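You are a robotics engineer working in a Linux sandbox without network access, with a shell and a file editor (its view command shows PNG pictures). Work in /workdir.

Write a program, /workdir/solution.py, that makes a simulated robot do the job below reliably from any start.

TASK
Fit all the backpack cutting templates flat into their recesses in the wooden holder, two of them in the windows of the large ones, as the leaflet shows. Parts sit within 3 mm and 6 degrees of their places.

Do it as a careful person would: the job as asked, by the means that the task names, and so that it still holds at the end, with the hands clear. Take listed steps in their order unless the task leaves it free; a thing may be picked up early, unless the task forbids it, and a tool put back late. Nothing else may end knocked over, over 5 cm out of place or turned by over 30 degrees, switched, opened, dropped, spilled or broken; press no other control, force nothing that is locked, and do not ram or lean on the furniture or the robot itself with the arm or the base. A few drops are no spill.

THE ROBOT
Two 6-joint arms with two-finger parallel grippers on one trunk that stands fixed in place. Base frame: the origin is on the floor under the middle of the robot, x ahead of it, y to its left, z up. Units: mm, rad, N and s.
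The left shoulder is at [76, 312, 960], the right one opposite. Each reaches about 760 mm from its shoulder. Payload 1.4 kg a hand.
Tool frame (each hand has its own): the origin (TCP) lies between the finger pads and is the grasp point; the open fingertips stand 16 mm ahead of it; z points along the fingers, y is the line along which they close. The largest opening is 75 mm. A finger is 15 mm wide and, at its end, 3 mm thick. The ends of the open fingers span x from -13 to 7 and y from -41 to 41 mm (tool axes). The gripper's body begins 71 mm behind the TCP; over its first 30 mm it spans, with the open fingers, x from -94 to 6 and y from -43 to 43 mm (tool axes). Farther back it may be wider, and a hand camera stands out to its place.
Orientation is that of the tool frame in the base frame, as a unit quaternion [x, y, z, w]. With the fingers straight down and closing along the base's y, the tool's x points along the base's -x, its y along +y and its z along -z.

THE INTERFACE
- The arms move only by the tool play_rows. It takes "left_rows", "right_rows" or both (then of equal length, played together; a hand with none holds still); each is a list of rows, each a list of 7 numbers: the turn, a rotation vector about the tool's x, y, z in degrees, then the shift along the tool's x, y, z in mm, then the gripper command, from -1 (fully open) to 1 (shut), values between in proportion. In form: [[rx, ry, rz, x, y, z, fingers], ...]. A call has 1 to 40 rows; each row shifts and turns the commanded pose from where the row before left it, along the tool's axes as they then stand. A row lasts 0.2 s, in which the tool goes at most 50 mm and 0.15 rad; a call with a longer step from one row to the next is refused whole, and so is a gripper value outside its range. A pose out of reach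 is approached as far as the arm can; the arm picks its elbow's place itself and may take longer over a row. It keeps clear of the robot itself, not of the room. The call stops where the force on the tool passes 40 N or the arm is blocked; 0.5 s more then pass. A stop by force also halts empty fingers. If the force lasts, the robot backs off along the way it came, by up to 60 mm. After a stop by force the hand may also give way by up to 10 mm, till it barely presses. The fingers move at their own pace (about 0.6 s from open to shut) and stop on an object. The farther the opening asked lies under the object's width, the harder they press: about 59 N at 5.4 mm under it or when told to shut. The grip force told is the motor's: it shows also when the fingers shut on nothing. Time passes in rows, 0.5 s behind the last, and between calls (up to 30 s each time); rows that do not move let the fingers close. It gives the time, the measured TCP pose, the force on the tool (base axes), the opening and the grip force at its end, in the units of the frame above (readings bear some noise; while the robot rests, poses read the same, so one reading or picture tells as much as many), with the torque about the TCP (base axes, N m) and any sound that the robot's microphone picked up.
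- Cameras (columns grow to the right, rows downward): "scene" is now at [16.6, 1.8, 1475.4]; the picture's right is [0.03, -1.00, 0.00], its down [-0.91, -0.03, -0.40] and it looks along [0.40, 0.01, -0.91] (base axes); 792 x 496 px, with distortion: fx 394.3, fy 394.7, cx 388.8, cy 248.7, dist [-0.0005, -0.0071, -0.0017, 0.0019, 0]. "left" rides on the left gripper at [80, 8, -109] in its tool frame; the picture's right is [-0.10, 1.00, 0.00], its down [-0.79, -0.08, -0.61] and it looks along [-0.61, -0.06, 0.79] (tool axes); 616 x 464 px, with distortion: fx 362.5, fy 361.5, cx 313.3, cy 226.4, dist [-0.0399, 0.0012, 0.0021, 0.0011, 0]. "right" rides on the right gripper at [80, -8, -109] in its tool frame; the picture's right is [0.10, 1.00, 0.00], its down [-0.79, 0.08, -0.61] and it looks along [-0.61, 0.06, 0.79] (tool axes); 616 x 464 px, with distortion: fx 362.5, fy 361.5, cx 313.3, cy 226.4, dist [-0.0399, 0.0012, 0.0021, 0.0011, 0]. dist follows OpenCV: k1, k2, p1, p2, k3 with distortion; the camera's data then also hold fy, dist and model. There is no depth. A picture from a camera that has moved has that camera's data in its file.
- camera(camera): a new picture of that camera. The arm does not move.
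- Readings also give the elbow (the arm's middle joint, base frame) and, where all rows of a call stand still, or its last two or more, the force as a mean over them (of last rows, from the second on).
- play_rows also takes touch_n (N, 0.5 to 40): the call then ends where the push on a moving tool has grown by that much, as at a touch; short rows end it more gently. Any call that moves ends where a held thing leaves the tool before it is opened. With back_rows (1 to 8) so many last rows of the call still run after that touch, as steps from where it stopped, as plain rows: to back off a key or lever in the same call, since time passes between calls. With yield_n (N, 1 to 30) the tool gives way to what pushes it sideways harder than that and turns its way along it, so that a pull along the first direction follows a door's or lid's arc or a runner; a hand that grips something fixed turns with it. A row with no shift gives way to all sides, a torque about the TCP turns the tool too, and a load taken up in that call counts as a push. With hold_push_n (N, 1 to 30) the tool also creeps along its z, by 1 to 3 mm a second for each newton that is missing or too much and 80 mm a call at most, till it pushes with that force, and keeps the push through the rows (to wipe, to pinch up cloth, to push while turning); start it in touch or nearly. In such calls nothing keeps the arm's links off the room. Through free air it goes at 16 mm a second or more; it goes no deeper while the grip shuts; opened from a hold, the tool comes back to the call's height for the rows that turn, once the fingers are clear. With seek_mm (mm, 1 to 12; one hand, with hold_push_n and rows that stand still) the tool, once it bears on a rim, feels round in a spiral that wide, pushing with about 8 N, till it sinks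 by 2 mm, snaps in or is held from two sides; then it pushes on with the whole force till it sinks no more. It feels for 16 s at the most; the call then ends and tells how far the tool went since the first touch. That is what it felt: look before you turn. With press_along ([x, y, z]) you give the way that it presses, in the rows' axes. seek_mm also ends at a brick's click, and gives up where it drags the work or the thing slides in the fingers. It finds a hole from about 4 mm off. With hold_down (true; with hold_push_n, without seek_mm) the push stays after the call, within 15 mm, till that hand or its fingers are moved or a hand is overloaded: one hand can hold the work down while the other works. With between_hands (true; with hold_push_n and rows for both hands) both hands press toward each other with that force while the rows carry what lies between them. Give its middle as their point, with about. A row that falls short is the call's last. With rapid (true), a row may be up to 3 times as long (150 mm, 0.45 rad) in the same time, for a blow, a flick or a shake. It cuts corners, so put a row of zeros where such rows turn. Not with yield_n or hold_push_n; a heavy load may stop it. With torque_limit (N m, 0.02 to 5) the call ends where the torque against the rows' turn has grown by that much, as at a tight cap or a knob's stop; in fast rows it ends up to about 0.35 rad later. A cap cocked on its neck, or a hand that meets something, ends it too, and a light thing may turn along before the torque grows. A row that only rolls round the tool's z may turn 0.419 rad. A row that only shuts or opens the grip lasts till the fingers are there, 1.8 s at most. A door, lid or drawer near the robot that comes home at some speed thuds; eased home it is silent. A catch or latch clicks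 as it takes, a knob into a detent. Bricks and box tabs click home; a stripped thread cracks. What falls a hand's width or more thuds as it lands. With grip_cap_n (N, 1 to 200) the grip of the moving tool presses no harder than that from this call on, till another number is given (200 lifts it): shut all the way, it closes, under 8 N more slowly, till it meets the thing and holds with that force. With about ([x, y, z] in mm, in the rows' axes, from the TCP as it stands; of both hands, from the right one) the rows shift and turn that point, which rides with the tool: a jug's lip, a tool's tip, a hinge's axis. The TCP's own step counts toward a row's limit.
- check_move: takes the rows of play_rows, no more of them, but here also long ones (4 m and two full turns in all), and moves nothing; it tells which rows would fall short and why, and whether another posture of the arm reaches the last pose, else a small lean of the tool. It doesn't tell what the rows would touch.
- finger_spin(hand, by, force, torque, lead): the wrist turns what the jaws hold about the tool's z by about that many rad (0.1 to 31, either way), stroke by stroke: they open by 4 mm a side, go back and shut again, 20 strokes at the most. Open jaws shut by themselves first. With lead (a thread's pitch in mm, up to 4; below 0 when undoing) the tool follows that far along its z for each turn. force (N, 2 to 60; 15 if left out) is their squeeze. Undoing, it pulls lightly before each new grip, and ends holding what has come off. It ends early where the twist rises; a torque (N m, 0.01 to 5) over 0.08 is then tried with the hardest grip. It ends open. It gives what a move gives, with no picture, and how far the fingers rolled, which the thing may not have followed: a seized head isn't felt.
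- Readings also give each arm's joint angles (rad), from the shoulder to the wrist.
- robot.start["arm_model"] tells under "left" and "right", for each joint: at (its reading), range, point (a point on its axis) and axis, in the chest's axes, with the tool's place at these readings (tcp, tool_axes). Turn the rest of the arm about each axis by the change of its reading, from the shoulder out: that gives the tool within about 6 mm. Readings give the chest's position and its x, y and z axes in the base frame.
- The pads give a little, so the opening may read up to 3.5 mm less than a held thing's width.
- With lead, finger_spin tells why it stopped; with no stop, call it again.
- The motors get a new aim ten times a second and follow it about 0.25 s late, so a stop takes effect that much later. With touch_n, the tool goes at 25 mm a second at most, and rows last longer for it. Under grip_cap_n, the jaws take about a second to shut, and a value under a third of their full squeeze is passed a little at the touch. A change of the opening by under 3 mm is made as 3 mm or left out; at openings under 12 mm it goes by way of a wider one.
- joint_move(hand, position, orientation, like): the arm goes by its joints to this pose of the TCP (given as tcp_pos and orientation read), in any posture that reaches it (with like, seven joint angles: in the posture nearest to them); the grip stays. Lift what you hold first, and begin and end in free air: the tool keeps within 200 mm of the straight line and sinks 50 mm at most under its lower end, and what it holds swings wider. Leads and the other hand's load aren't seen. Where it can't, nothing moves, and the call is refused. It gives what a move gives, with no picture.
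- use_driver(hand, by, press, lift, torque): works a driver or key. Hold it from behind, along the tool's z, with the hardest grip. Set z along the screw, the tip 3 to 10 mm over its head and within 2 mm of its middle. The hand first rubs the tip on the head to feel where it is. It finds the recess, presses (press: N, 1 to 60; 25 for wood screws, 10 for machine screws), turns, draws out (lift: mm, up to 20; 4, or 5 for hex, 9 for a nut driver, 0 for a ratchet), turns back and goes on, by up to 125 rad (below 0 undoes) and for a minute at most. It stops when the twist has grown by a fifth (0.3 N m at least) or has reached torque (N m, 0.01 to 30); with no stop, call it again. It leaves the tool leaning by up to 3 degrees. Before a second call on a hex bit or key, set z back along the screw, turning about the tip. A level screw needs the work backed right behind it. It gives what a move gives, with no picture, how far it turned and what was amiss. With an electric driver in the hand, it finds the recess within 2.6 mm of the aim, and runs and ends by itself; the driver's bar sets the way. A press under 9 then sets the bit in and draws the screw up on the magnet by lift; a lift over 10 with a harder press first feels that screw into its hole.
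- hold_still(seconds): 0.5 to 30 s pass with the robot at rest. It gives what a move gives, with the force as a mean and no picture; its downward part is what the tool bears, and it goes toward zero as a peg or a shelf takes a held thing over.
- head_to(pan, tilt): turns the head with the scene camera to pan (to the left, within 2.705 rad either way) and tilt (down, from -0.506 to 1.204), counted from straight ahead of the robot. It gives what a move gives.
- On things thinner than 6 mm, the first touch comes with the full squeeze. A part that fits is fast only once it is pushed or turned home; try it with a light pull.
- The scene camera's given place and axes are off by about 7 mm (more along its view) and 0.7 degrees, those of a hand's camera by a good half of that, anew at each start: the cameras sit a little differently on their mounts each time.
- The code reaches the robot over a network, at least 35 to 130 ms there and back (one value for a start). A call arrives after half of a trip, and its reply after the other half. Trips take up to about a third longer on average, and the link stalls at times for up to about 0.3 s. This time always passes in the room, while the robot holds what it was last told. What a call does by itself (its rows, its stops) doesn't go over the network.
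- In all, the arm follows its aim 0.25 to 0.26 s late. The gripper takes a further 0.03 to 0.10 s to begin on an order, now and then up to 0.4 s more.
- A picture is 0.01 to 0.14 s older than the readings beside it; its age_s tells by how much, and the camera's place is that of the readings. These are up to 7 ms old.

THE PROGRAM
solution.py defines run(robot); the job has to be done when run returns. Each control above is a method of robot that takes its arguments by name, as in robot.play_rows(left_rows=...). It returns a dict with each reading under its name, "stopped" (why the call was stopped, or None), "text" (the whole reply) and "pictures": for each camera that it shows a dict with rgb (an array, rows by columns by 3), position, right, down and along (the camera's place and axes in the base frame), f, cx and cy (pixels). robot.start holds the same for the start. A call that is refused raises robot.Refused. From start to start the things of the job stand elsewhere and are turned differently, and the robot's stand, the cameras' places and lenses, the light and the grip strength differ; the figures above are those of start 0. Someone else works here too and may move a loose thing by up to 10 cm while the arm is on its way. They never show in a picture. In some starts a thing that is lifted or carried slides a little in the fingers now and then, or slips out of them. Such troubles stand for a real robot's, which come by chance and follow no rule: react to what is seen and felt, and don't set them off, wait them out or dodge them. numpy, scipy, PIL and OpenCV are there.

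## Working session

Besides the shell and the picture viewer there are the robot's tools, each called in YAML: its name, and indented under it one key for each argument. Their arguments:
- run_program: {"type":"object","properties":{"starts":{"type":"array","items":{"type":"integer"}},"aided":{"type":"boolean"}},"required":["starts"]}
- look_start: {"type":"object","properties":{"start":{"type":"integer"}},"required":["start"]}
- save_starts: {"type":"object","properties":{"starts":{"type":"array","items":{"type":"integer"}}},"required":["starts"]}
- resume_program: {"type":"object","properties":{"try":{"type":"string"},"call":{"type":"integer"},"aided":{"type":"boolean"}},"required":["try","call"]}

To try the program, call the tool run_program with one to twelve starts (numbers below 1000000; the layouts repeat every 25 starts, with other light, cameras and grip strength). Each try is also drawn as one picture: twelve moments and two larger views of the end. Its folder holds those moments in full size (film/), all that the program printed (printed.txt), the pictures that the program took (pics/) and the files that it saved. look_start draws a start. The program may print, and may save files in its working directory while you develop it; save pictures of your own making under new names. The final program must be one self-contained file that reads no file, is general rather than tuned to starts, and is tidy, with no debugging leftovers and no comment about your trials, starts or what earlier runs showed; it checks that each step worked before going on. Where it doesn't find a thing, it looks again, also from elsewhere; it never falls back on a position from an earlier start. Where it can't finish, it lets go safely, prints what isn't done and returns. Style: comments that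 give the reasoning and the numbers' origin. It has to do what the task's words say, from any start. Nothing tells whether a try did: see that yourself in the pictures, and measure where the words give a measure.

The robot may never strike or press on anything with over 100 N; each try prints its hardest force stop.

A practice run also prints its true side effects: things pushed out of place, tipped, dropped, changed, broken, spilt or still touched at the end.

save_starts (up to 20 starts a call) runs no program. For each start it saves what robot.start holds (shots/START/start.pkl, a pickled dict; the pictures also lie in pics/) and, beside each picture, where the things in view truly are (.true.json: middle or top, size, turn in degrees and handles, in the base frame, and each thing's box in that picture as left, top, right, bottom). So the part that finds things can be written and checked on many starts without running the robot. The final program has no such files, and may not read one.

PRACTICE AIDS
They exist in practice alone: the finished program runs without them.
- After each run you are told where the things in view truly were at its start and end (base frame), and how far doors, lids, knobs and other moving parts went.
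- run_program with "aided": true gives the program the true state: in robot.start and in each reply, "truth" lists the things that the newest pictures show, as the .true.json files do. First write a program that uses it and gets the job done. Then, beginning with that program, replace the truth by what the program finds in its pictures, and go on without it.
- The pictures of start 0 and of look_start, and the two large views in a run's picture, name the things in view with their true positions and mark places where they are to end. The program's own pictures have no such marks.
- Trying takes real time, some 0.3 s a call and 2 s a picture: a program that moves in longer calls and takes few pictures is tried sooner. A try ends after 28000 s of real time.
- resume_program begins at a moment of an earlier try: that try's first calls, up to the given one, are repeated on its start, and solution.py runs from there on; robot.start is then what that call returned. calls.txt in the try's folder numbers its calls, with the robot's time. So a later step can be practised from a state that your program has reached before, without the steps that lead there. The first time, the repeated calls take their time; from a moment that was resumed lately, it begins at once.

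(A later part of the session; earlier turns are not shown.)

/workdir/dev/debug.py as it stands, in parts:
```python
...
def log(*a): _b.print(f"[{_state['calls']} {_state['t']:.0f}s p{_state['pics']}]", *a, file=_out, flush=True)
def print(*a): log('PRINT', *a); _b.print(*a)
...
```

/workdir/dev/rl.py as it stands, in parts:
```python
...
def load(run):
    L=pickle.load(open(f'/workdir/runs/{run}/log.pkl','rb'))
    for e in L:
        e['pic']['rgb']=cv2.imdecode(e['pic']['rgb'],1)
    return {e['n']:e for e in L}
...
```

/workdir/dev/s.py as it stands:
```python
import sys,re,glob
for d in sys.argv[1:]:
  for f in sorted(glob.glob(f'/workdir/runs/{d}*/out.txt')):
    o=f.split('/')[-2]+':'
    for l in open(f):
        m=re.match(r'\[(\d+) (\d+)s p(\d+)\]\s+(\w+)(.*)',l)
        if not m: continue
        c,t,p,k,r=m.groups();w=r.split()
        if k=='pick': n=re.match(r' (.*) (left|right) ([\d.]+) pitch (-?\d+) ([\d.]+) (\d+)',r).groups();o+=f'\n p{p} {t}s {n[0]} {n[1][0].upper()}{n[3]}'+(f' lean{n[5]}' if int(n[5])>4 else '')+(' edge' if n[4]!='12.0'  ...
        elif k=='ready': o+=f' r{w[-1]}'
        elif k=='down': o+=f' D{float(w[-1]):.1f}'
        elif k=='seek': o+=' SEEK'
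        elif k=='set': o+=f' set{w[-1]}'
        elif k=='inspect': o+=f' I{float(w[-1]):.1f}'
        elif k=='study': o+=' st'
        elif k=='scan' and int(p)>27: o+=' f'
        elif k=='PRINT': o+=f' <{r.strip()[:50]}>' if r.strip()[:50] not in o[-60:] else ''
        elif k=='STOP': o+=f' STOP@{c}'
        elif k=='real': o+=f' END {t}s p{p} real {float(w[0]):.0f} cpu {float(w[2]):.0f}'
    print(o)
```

```bash
cd /workdir; python dev/s.py 024 | sed -n '150,220p'; grep -n -B14 -A14 "falls short" runs/024_start74/out.txt | cut -c1-260
```

```text
 p43 410s lash patch R30 lean54: D-0.5 I0.2 I0.3
 p49 462s front pocket R0: D-0.3 I-0.2 I-0.0
 p55 500s left gusset R0: D-0.2 I-0.3 I0.1
 p61 539s right gusset L0: set0
 p64 576s right gusset R0: D0.5 I-0.1 I0.0
 p70 622s left strap L68 lean100: set17
 p73 660s left strap L0: D4.7 D0.2 I-0.3 I-0.4
 p80 704s right strap R0: D1.8 I-0.1 I-0.3
 p86 752s handle R0: D3.3 D3.6 D-0.2 I-0.1 I0.0
 p94 799s side pocket R0: D0.3 I-0.1 I-0.1
 p100 838s bag floor L-7: D1.0 I-0.2 I-0.2 I-0.2 I-0.0 I-0.2 I-0.0 I-0.1 I0.0 I-0.2 I0.0 I-0.1 I-0.2 I-0.3 I-0.4 I-0.3 I-0.4 I0.2 I0.4 I0.1 I-0.1 I-0.0 I0.3 I0.0 I-0.1 <All templates are in place.> END 1019s p128 real 2227 cpu 279
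024_start73: st st
 p28 293s front panel R30: D6.1 D0.3 I-0.3 I-0.1
 p35 340s back panel L0: D0.8 I-0.4 I-0.1
 p41 389s lash patch R0 lean45: <lash patch: the right arm was stopped: out of reac>
 p41 400s lash patch R0 lean45: set0
 p44 435s lash patch L-7: D0.2 I0.4 I0.3
 p50 481s front pocket R-7: D0.4 I-0.1 I-0.3
 p56 524s left gusset R0: set0
 p59 558s left gusset L0: D2.3 I-0.5 I-0.2
 p65 601s right gusset L23: D0.4 I-0.1 I0.2
 p71 639s left strap L0: D4.7 D2.9 D3.3 D3.8 D4.4 D4.6 D5.1 D4.6 D2.9 I-0.5 I-0.3
 p85 717s right strap R0: D0.4 I-0.1 I-0.5
 p91 767s handle L0: D3.1 D2.8 D3.3 D2.7 I-0.3 I-0.2
 p100 831s side pocket L-30: STOP@336 <side pocket: the left arm was stopped: stopped in > st
 p103 864s side pocket L0: D0.8 I-0.1 I-0.2
 p109 897s bag floor L0: D1.1 I-0.3 I-0.3 I-0.1 I-0.2 I-0.3 I-0.2 I-0.4 I-0.2 I-0.1 I-0.0 I-0.4 I-0.1 I-0.3 I-0.2 I0.4 I0.3 I-0.2 I-0.0 I0.1 I0.1 I0.1 I-0.1 I0.0 I-0.1 <All templates are in place.> END 1075s p137 real 2315 cpu 283
024_start74: st st st
 p29 304s front panel R-7: D0.3 I-0.3 I-0.2
 p35 351s back panel L0: D1.0 I-0.3 I-0.2
 p41 401s lash patch R82 lean113 edge: set32
 p44 451s lash patch L-7: D0.6 I-0.2 I0.1
 p50 498s front pocket R0: D0.8 I-0.2 I-0.2
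 p56 543s left gusset R0: set0
 p59 575s left gusset L0: D0.9 I-0.0 I-0.1
 p65 624s right gusset L30:
 p66 629s right gusset L30: D1.5 I0.0 I0.1
 p72 668s left strap L0: D3.9 D4.2 D0.5 I0.0 I-0.2
 p80 726s right strap R0: D-0.7 I-0.2 I-0.5
 p86 771s handle L-7: D2.4 D0.9 I0.0 I-0.2
 p93 826s side pocket R-15: <side pocket: the right arm falls short of its aim> set0
 p97 866s side pocket L0: D3.8 D4.7 D4.1 D-1.2 I-0.1 I-0.1
 p106 920s bag floor L0: D1.2 I-0.3 I-0.2 I-0.2 I0.0 I-0.1 I-0.1 I-0.3 I-0.6 I-0.2 I-0.1 I-0.2 I-0.2 I-0.4 I-0.2 I-0.2 I0.1 I-0.3 I-0.2 I0.1 I0.1 I0.0 I0.1 I-0.0 I-0.0 <All templates are in place.> END 1094s p134 real 2381 cpu 297
254-[299 810s p91]   down [-0.21 -0.43  0.85 -0.01  0.14  0.19] 0.9
255-[304 821s p92]   holder 0.86 [ 0.27  2.64  1.99  0.24 -0.27  0.15]
256-[304 821s p92]   inspect handle 0.76 0.83 marks 0.8 [-0.08 -0.01  0.23  0.35 -0.06  0.18] [-0.17 -0.5   1.08  1.95  0.11  0.16] 0.0
257-[306 826s p93]   holder 0.78 [ 1.01  1.03  0.99 -0.23 -0.35  0.1 ]
258-[306 826s p93]   inspect handle 0.82 0.82 marks 0.88 [ 0.13 -0.54  0.19 -0.11 -0.13  0.08] [ 0.25 -0.65  0.02 -0.96 -0.24  0.1 ] -0.19
259-[306 826s p93] pick side pocket right 2.3 pitch -15 12.0 0
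260-[309 838s p94]   again 0.78 [-4.72  0.86  2.16  0.08 -0.18 -0.04] 0 False
261-[312 844s p94]   grip [ 1.25 -1.22  0.65 -0.07 -0.22 -0.24] 11.4
262-[314 846s p95]   held [0.68, 0.69] [1.16 0.63 1.51 0.06 0.12 0.08] 11.4
263-[316 852s p95]   poise [-0.1   1.02 -2.01  1.08  0.39  0.21]
264-[317 852s p96]   held [0.65, 0.65] [ 0.04 -0.14 -0.12 -0.42  0.51  0.25] 11.4
265-[317 852s p96]   holder 0.83 [-4.69 -0.67  3.02  0.21  0.18  0.15]
266-[317 852s p96]   over [ 5.09  4.14 28.33 -0.49 -0.03 -0.23]
267-[318 855s p96]   poise [-0.08  1.02 -3.03  1.78  0.19 -0.01]
268:[318 855s p96] PRINT side pocket: the right arm falls short of its aim
269-[318 855s p96] set down [-44.   -35.    18.02   0.     0.     0.  ] 0
270-[320 858s p97]   held [0.67, 0.67] [-0.08  0.02  0.21 -0.03  0.1  -0.37] 11.4
271-[324 864s p97]   MOVED play_rows side pocket template [436.  53. 801.] -90.0 0 -> [436.  53. 798.] -90.0 0
272-[325 866s p97] pick side pocket left 0.8 pitch 0 12.0 0
273-[328 878s p98]   again 0.63 [ 2.52  4.1   0.69  0.03  0.19 -0.13] 0.63 [ 2.5   4.12  0.64  0.09  0.29 -0.11]
274-[331 884s p98]   grip [-0.6  -0.55  1.48  0.12 -0.24 -0.08] 11.1
275-[333 886s p99]   held [0.6, 0.6] [ 0.    0.22 -0.51  0.02 -0.51  0.33] 11.1
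276-[335 890s p99]   poise [ 0.03 -0.26 -0.01  0.31 -0.31 -0.28]
277-[336 890s p100]   held [0.65, 0.65] [-0.07 -0.07 -0.24 -0.12 -0.21 -0.05] 11.1
278-[336 890s p100]   holder 0.73 [ 1.94 -1.6   0.45  0.16  0.28 -0.19]
279-[336 890s p100]   over [-1.49  0.16 32.9  -0.42 -0.77 -0.17]
280-[337 892s p100]   poise [-0.03 -0.7  -0.01  0.33 -0.23 -0.31]
281-[338 894s p100]   read [ 0.26  0.81  4.51 -0.05  0.07  0.11]
282-[339 894s p101]   held [0.58, 0.58] [ 0.21 -0.14  0.69 -0.    0.19 -0.02] 11.1
```

```bash
cd /workdir; grep -n -B6 -A8 "REACH" runs/024_start70/out.txt | cut -c1-700; echo ------; grep -n -B5 -A8 "REACH" runs/024_start73/out.txt | cut -c1-700
```

```text
262-[275 709s p90]   MOVED play_rows side pocket template [ 347. -186.  773.] -50.0 49 -> [ 346. -186.  773.] -47.0 47
263-[279 718s p91]   holder 0.83 [-0.52 -0.97  0.01 -0.25  0.2   0.05]
264-[279 718s p91]   inspect right strap 0.81 0.83 marks 0.84 [-0.61 -0.41  0.35  0.05  0.02  0.16] [ 0.88 -0.86  2.34  0.28 -0.25  0.01] -0.27
265-[281 723s p92]   holder 0.79 [-0.35 -0.98 -0.69 -0.04 -0.22  0.1 ]
266-[281 723s p92]   inspect right strap 0.67 0.71 marks 0.86 [-0.23 -0.21  0.06  0.18 -0.16  0.52] [ 0.   -0.07  0.02  0.97 -1.86  0.71] -0.29
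267-[281 723s p92] pick handle right 7.0 pitch 75 12.0 105
268:[282 733s p92]   REACH  , tilt: [-0.002, 0.998]
269-[282 733s p92] PRINT handle: the right arm was stopped: out of reach
270-[282 733s p92] pick handle left 8.6 pitch -68 12.0 105
271:[286 750s p92]   REACH  , tilt: [-0.002, 0.998]
272-[286 750s p92] PRINT handle: the left arm was stopped: out of reach
273-[286 750s p92] pick handle right 9.3 pitch 98 12.0 105
274-[291 768s p93]   again 0.52 [ 4.46  0.09 -3.26  0.45  0.35  0.31] 0.53 [ 4.42  0.03 -3.29  0.49  0.37  0.32]
275-[296 780s p93]   MOVED play_rows handle template [330. 234. 759.] -95.0 106 -> [331. 236. 759.] -95.0 107
276-[296 780s p93]   grip [ 0.57 -0.29  4.59  0.51  0.2  -0.05] 11.2
277-[298 783s p94]   held [0.72, 0.71] [-0.36 -0.35 -2.6  -1.57  0.29  0.14] 11.2
278-[298 783s p94] set down [256. -95.  -0.   0.   0. -30.] 40
279-[300 792s p95]   held [0.78, 0.78] [ 0.01  0.26  0.31  1.14 -0.15  0.58] 11.1
------
99-[105 384s p40]   holder 0.88 [ 1.47  0.22  0.69  0.26 -0.05 -0.04]
100-[105 384s p40]   inspect back panel 0.71 0.73 marks 0.93 [ 0.31 -0.29  0.2   0.11  0.21 -0.02] [ 0.28 -0.21  0.15  0.29  0.42 -0.  ] -0.36
101-[107 389s p41]   holder 0.86 [-1.07  1.29  0.85  0.17 -0.24  0.05]
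102-[107 389s p41]   inspect back panel 0.84 0.84 marks 0.91 [ 0.53 -0.59  0.22  0.21  0.09  0.14] [ 0.53 -0.6   0.23  0.26  0.11  0.17] -0.05
103-[107 389s p41] pick lash patch right 4.4 pitch 0 12.0 45
104:[109 400s p41]   REACH  , tilt: [-0.002, 1.0]
105-[109 400s p41] PRINT lash patch: the right arm was stopped: out of reach
106-[109 400s p41] pick lash patch right 4.9 pitch 0 12.0 45
107-[112 405s p42]   again 0.6 [-1.19  1.19 -1.55  0.77  0.22  0.89] 0.61 [-1.17  1.24 -1.61  1.5   0.18  1.1 ]
108-[115 413s p42]   grip [-1.18  1.37  0.44 -0.11 -0.29 -0.13] 11.2
109-[115 413s p42]   aside [-2.95 -0.01  0.  ]
110-[118 417s p43]   held [0.7, 0.71] [-1.07  1.34 -0.72 -0.33 -0.34 -0.93] 11.2
111-[118 417s p43] set down [ 184.  -95.    0.   -0.   -0. -120.] 0
112-[120 426s p44]   held [0.73, 0.73] [-0.3   0.02  0.47 -0.12 -0.13  0.1 ] 11.2
```

```bash
cd /workdir; ls runs/024_start70; sed -n '280,288p' runs/024_start70/calls.txt | cut -c1-600; sed -n '107,111p' runs/024_start73/calls.txt | cut -c1-600; sed -n '314,320p' runs/024_start74/calls.txt | cut -c1-400
```

```text
calls.txt
film
film.png
log.pkl
out.txt
pics
printed.txt
solution.py
280 723.2 s play_rows
281 723.3 s camera
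282 732.9 s play_rows
283 737.3 s joint_move
284 745.9 s play_rows
285 747.2 s play_rows
286 750.3 s play_rows
287 754.6 s joint_move
288 758.2 s play_rows
107 389.0 s camera
108 397.2 s play_rows
109 400.1 s play_rows
110 403.1 s joint_move
111 405.3 s play_rows
314 845.9 s camera
315 850.5 s play_rows
316 852.3 s play_rows
317 852.4 s camera
318 854.6 s play_rows
319 857.7 s play_rows
320 857.8 s camera
```

```bash
cd /workdir; grep -n -B8 -A12 "STOP/SOUND" runs/024_start58/out.txt | cut -c1-300; echo; grep -n -B8 -A12 "STOP/SOUND" runs/024_start73/out.txt | cut -c1-300
```

```text
109-[115 458s p44]   inspect back panel 0.71 0.71 marks 0.83 [ 0.33  0.23  0.27 -0.09  0.21  0.45] [ 0.37 -0.02  0.52 -0.18  0.2   0.43] -0.18
110-[117 464s p45]   holder 0.81 [-0.16  1.51  0.96  0.08 -0.11  0.01]
111-[117 464s p45]   inspect back panel 0.73 0.75 marks 0.83 [ 0.39 -0.1   0.29  0.17  0.1   0.43] [ 0.02 -0.24  0.62  0.49  0.26  0.86] -0.49
112-[117 464s p45] pick lash patch right 1.6 pitch -15 12.0 0
113-[120 476s p46]   again 0.62 [-3.36  0.51  2.82 -0.03  0.18 -0.07] 0.62 [-3.38  0.51  2.92  0.21  0.04 -0.06]
114-[123 482s p46]   MOVED play_rows lash patch template [ 359. -480.  780.] -13.0 0 -> [ 356. -480.  780.] -14.0 0
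115-[123 482s p46]   grip [ 0.13  1.2  -0.44 -0.15 -0.06 -0.01] 11.2
116-[125 484s p47]   held [0.68, 0.68] [ 0.37 -0.06 -0.13 -0.11  0.3  -0.57] 11.2
117:[126 490s p47]   STOP/SOUND play_rows stopped in row 24 (right hand): the held thing left the tool; the commanded pose is now the measured one  ['stopped in row 24 (right hand): the held thing left the tool; the commanded pose is now the measured one']
118-[126 490s p47] PRINT lash patch: the right arm was stopped: stopped in row 24 (right hand): the held thing left the tool; the commanded pose is now the measured one
119-[129 496s p48]   study lash patch 0.5 (array([527.31, -26.42, 770.28]), 0)
120-[131 501s p49]   study lash patch 0.3 (array([574.41, -73.64, 788.7 ]), 105)
121-[131 501s p49]   agree 0.5 0.27 0 0
122-[133 510s p50]   study lash patch 0.37 (array([527.9 , -25.46, 770.92]), 0)
123-[133 510s p50]   agree 0.5 0.37 0 0
124-[133 510s p50] pick lash patch right 2.1 pitch 23 12.0 0
125-[135 518s p51]   again 0.43 [-1.11 -0.62 -1.13  0.03  0.1  -0.41] 0.43 [-1.15 -0.57 -1.1   0.08  0.29 -0.51]
126-[138 528s p51]   grip [-1.2  -0.87  0.73  0.04 -0.16  0.04] 11.2
127-[140 530s p52]   held [0.61, 0.63] [-0.3   1.06  0.18  0.76  0.21  0.16] 11.2
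128-[142 534s p52]   poise [ 0.12  0.2  -0.17  0.36  0.04  0.04]
129-[143 534s p53]   held [0.62, 0.63] [-0.28  0.34  0.28  0.12  0.09 -0.02] 11.2
--
333-[375 1016s p115]   inspect side pocket 0.5 0.54 marks 0.45 [ 0.21  0.65 -0.21  0.03 -0.36 -0.18] [ 1.64  1.11  2.86  0.63  1.78 -0.38] -0.02
334-[377 1021s p116]   holder 0.84 [-2.54  0.57  1.74  0.14  0.37  0.18]
335-[377 1021s p116]   inspect side pocket 0.6 0.61 marks 0.57 [ 0.49  1.02  0.43  0.31 -0.01  0.16] [ 0.52  1.54 -0.03  1.17 -0.13  0.05] 0.21
336-[377 1021s p116] pick bag floor left 1.6 pitch -7 12.0 1
337-[380 1033s p117]   again 0.72 [ 0.03 -1.39  1.43 -0.19 -0.11  0.07] 0 False
338-[385 1042s p117]   MOVED play_rows bag floor template [400. 245. 780.] 90.0 0 -> [402. 244. 780.] 90.0 0
339-[385 1042s p117]   grip [ 0.34 -2.04  0.45 -0.13  0.02  0.09] 11.2
340-[387 1044s p118]   held [0.71, 0.71] [-0.05 -0.01 -0.7  -0.44 -0.5  -0.47] 11.2
341:[388 1046s p118]   STOP/SOUND play_rows stopped in row 6 (left hand): the held thing left the tool; the commanded pose is now the measured one  ['stopped in row 6 (left hand): the held thing left the tool; the commanded pose is now the measured one']
342-[388 1046s p118] PRINT bag floor: the left arm was stopped: stopped in row 6 (left hand): the held thing left the tool; the commanded pose is now the measured one
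343-[391 1050s p119]   study bag floor 1.1 (array([405.72, 243.17, 755.8 ]), 0)
344-[391 1050s p119] pick bag floor left 1.8 pitch -7 12.0 0
345-[393 1054s p120]   again 0.94 [-0.92  0.87  0.78 -0.14 -0.12  0.19] 0 False
346-[396 1059s p120]   MOVED play_rows bag floor template [413. 228. 780.] 104.0 0 -> [412. 230. 780.] 104.0 0
347-[396 1059s p120]   grip [-0.44 -1.14  0.63  0.12 -0.23 -0.05] 11.2
348-[398 1061s p121]   held [0.71, 0.71] [-0.6   1.6   0.57  0.63  0.2  -0.17] 11.0
349-[400 1071s p121]   poise [ 0.08 -0.26  0.42 -0.15  0.02  0.23]
350-[401 1071s p122]   held [0.76, 0.76] [-0.02  0.29  0.33  0.72  0.    0.15] 11.0
351-[401 1071s p122]   holder 0.77 [ 1.68  1.86  2.18  0.23  0.05 -0.09]
352-[401 1071s p122]   over [-1.81 -1.94 31.01  0.51 -0.06  0.38]
353-[402 1073s p122]   poise [ 0.13 -1.14  0.4  -0.    0.   -0.02]

301-[323 826s p99]   holder 0.88 [ 0.32  1.29  1.22  0.14 -0.06  0.13]
302-[323 826s p99]   inspect handle 0.77 0.79 marks 0.88 [ 0.53 -0.19  0.13 -0.14 -0.08 -0.43] [ 0.36  0.06  0.69 -1.21  0.38 -0.4 ] -0.26
303-[325 831s p100]   holder 0.82 [-0.21  1.93  1.1   0.09 -0.22  0.04]
304-[325 831s p100]   inspect handle 0.76 0.7 marks 0.86 [ 0.24  0.34  0.17  0.15  0.23 -0.62] [ 0.72  0.4   0.77  1.09  0.2  -0.61] -0.18
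305-[325 831s p100] pick side pocket left 3.6 pitch -30 12.0 0
306-[327 837s p101]   again 0.86 [ 4.7   0.25  5.48  0.07  0.03 -0.14] 0 False
307-[332 845s p101]   grip [-1.84  0.21  3.45  0.22 -0.52  0.07] 11.2
308-[334 848s p102]   held [0.38, 0.71] [ 2.43  0.32  1.51 -0.21  1.41  0.6 ] 11.2
309:[336 858s p102]   STOP/SOUND play_rows stopped in row 5 (left hand): the held thing left the tool; the commanded pose is now the measured one  ['stopped in row 5 (left hand): the held thing left the tool; the commanded pose is now the measured one']
310-[336 858s p102] PRINT side pocket: the left arm was stopped: stopped in row 5 (left hand): the held thing left the tool; the commanded pose is now the measured one
311-[338 864s p102]   MOVED play_rows left strap template [506. 214. 792.] -90.0 0 -> [508. 214. 792.] -90.0 0
312-[339 864s p103]   study side pocket 0.62 (array([430.46, 161.8 , 778.83]), 0)
313-[339 864s p103] pick side pocket left 0.8 pitch 0 12.0 0
314-[341 869s p104]   again 0.32 [ 1.24  1.23 -1.48  0.23 -0.22 -0.38] 0.0 False
315-[344 874s p104]   grip [-0.19 -0.52 -0.5   0.17 -0.02  0.09] 11.6
316-[346 876s p105]   held [0.63, 0.64] [ 0.34  0.05 -0.57 -0.37 -1.14 -0.09] 11.6
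317-[348 880s p105]   poise [-0.12  0.1   0.04  0.18 -0.09 -0.2 ]
318-[349 880s p106]   held [0.6, 0.62] [-0.    0.01 -0.1  -0.02 -0.26 -0.01] 11.6
319-[349 880s p106]   holder 0.73 [ 2.84 -1.6   0.33 -0.04 -0.14 -0.22]
320-[349 880s p106]   over [-3.39  0.15 31.23 -0.31 -0.14  0.13]
321-[350 882s p106]   poise [-0.14 -0.71 -0.15  0.22  0.08 -0.19]
```

```bash
cd /workdir; export OMP_NUM_THREADS=1 OPENBLAS_NUM_THREADS=1; cat dev/rl.py | head -60; python - <<'E'
import pickle, numpy as np
np.set_printoptions(precision=2, suppress=True, linewidth=200)
for run, ns in (('024_start74',(94,95,96,97)),('024_start73',(101,102,42)),('024_start70',(93,94))):
    L=pickle.load(open(f'runs/{run}/log.pkl','rb'))
    for e in L:
        if e['n'] in ns: print(run,e['n'],e['h'],e['joints'],'err deg',np.degrees(e['errors'][:6]))
E
```

```text
exec(open('/workdir/dev/lib.py').read())
def load(run):
    L=pickle.load(open(f'/workdir/runs/{run}/log.pkl','rb'))
    for e in L:
        e['pic']['rgb']=cv2.imdecode(e['pic']['rgb'],1)
    return {e['n']:e for e in L}
def crop(e,box=(200,120,420,330),sc=2):
    x0,y0,x1,y1=box
    im=cv2.resize(e['pic']['rgb'][y0:y1,x0:x1],None,fx=sc,fy=sc,interpolation=cv2.INTER_CUBIC)[::-1,::-1].copy()
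    cv2.putText(im,str(e['n']),(5,20),0,.7,(255,255,0),2);return im
def rebuild(e):
    j=Job.__new__(Job);j.templates=make_templates();j.holder=Holder(j.templates);j.holder.pose=e['holder'];j.board=e['board'];j.leaflet=e['leaflet']
    for t,(p,s) in zip(j.templates,e['parts']): t.pose,t.seated=p,s
    a=Arm.__new__(Arm);a.name=e['h'];a.side=1 if a.name=='left' else -1
    for k in 'mount opening joints errors doubt finer in_hand width'.split(): setattr(a,k,e[k])
    a.held=next((t for t in j.templates if t.name==e['held']),None);j.arms=[a];j.busy=a
    def look():
        v=View(e['pic']);v.pose=e['pose'];return v
    a.look=look
    return j,a
def truth_of(e,name):
    return next((q for q in e['truth'] or [] if q['name'].startswith(name)),None)
024_start74 94 right [ 0.27  0.83  1.32  1.24  1.58 -0.09] err deg [-0.29 -0.02  0.45  0.42 -0.07  5.18]
024_start74 95 right [ 0.28  0.8   1.42  1.18  1.58 -0.08] err deg [-0.29 -0.02  0.45  0.42 -0.07  5.18]
024_start74 96 right [0.7  1.16 0.68 1.21 1.33 1.8 ] err deg [-0.29 -0.02  0.45  0.42 -0.07  5.18]
024_start74 97 right [0.61 0.98 1.02 1.09 1.34 1.71] err deg [-0.29 -0.02  0.45  0.42 -0.07  5.18]
024_start73 42 right [-0.76  0.27  2.61  0.    0.83  0.42] err deg [ 0.32 -0.36  0.65 -2.19  0.87  0.51]
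024_start73 101 left [ 1.19  1.15  0.82  1.03  2.05 -1.84] err deg [-0.2   0.01  0.82 -0.27  0.66 -0.54]
024_start73 102 left [ 1.15  1.18  0.78  1.02  2.06 -1.89] err deg [-0.2   0.01  0.82 -0.27  0.66 -0.54]
024_start70 93 right [ 1.18  1.03  1.05  0.78  1.56 -1.91] err deg [ 0.19  0.01  0.61 -1.69  1.38 -1.07]
024_start70 94 right [ 1.18  1.15  0.82  0.9   1.56 -1.9 ] err deg [ 0.19  0.01  0.61 -1.69  1.38 -1.07]
```

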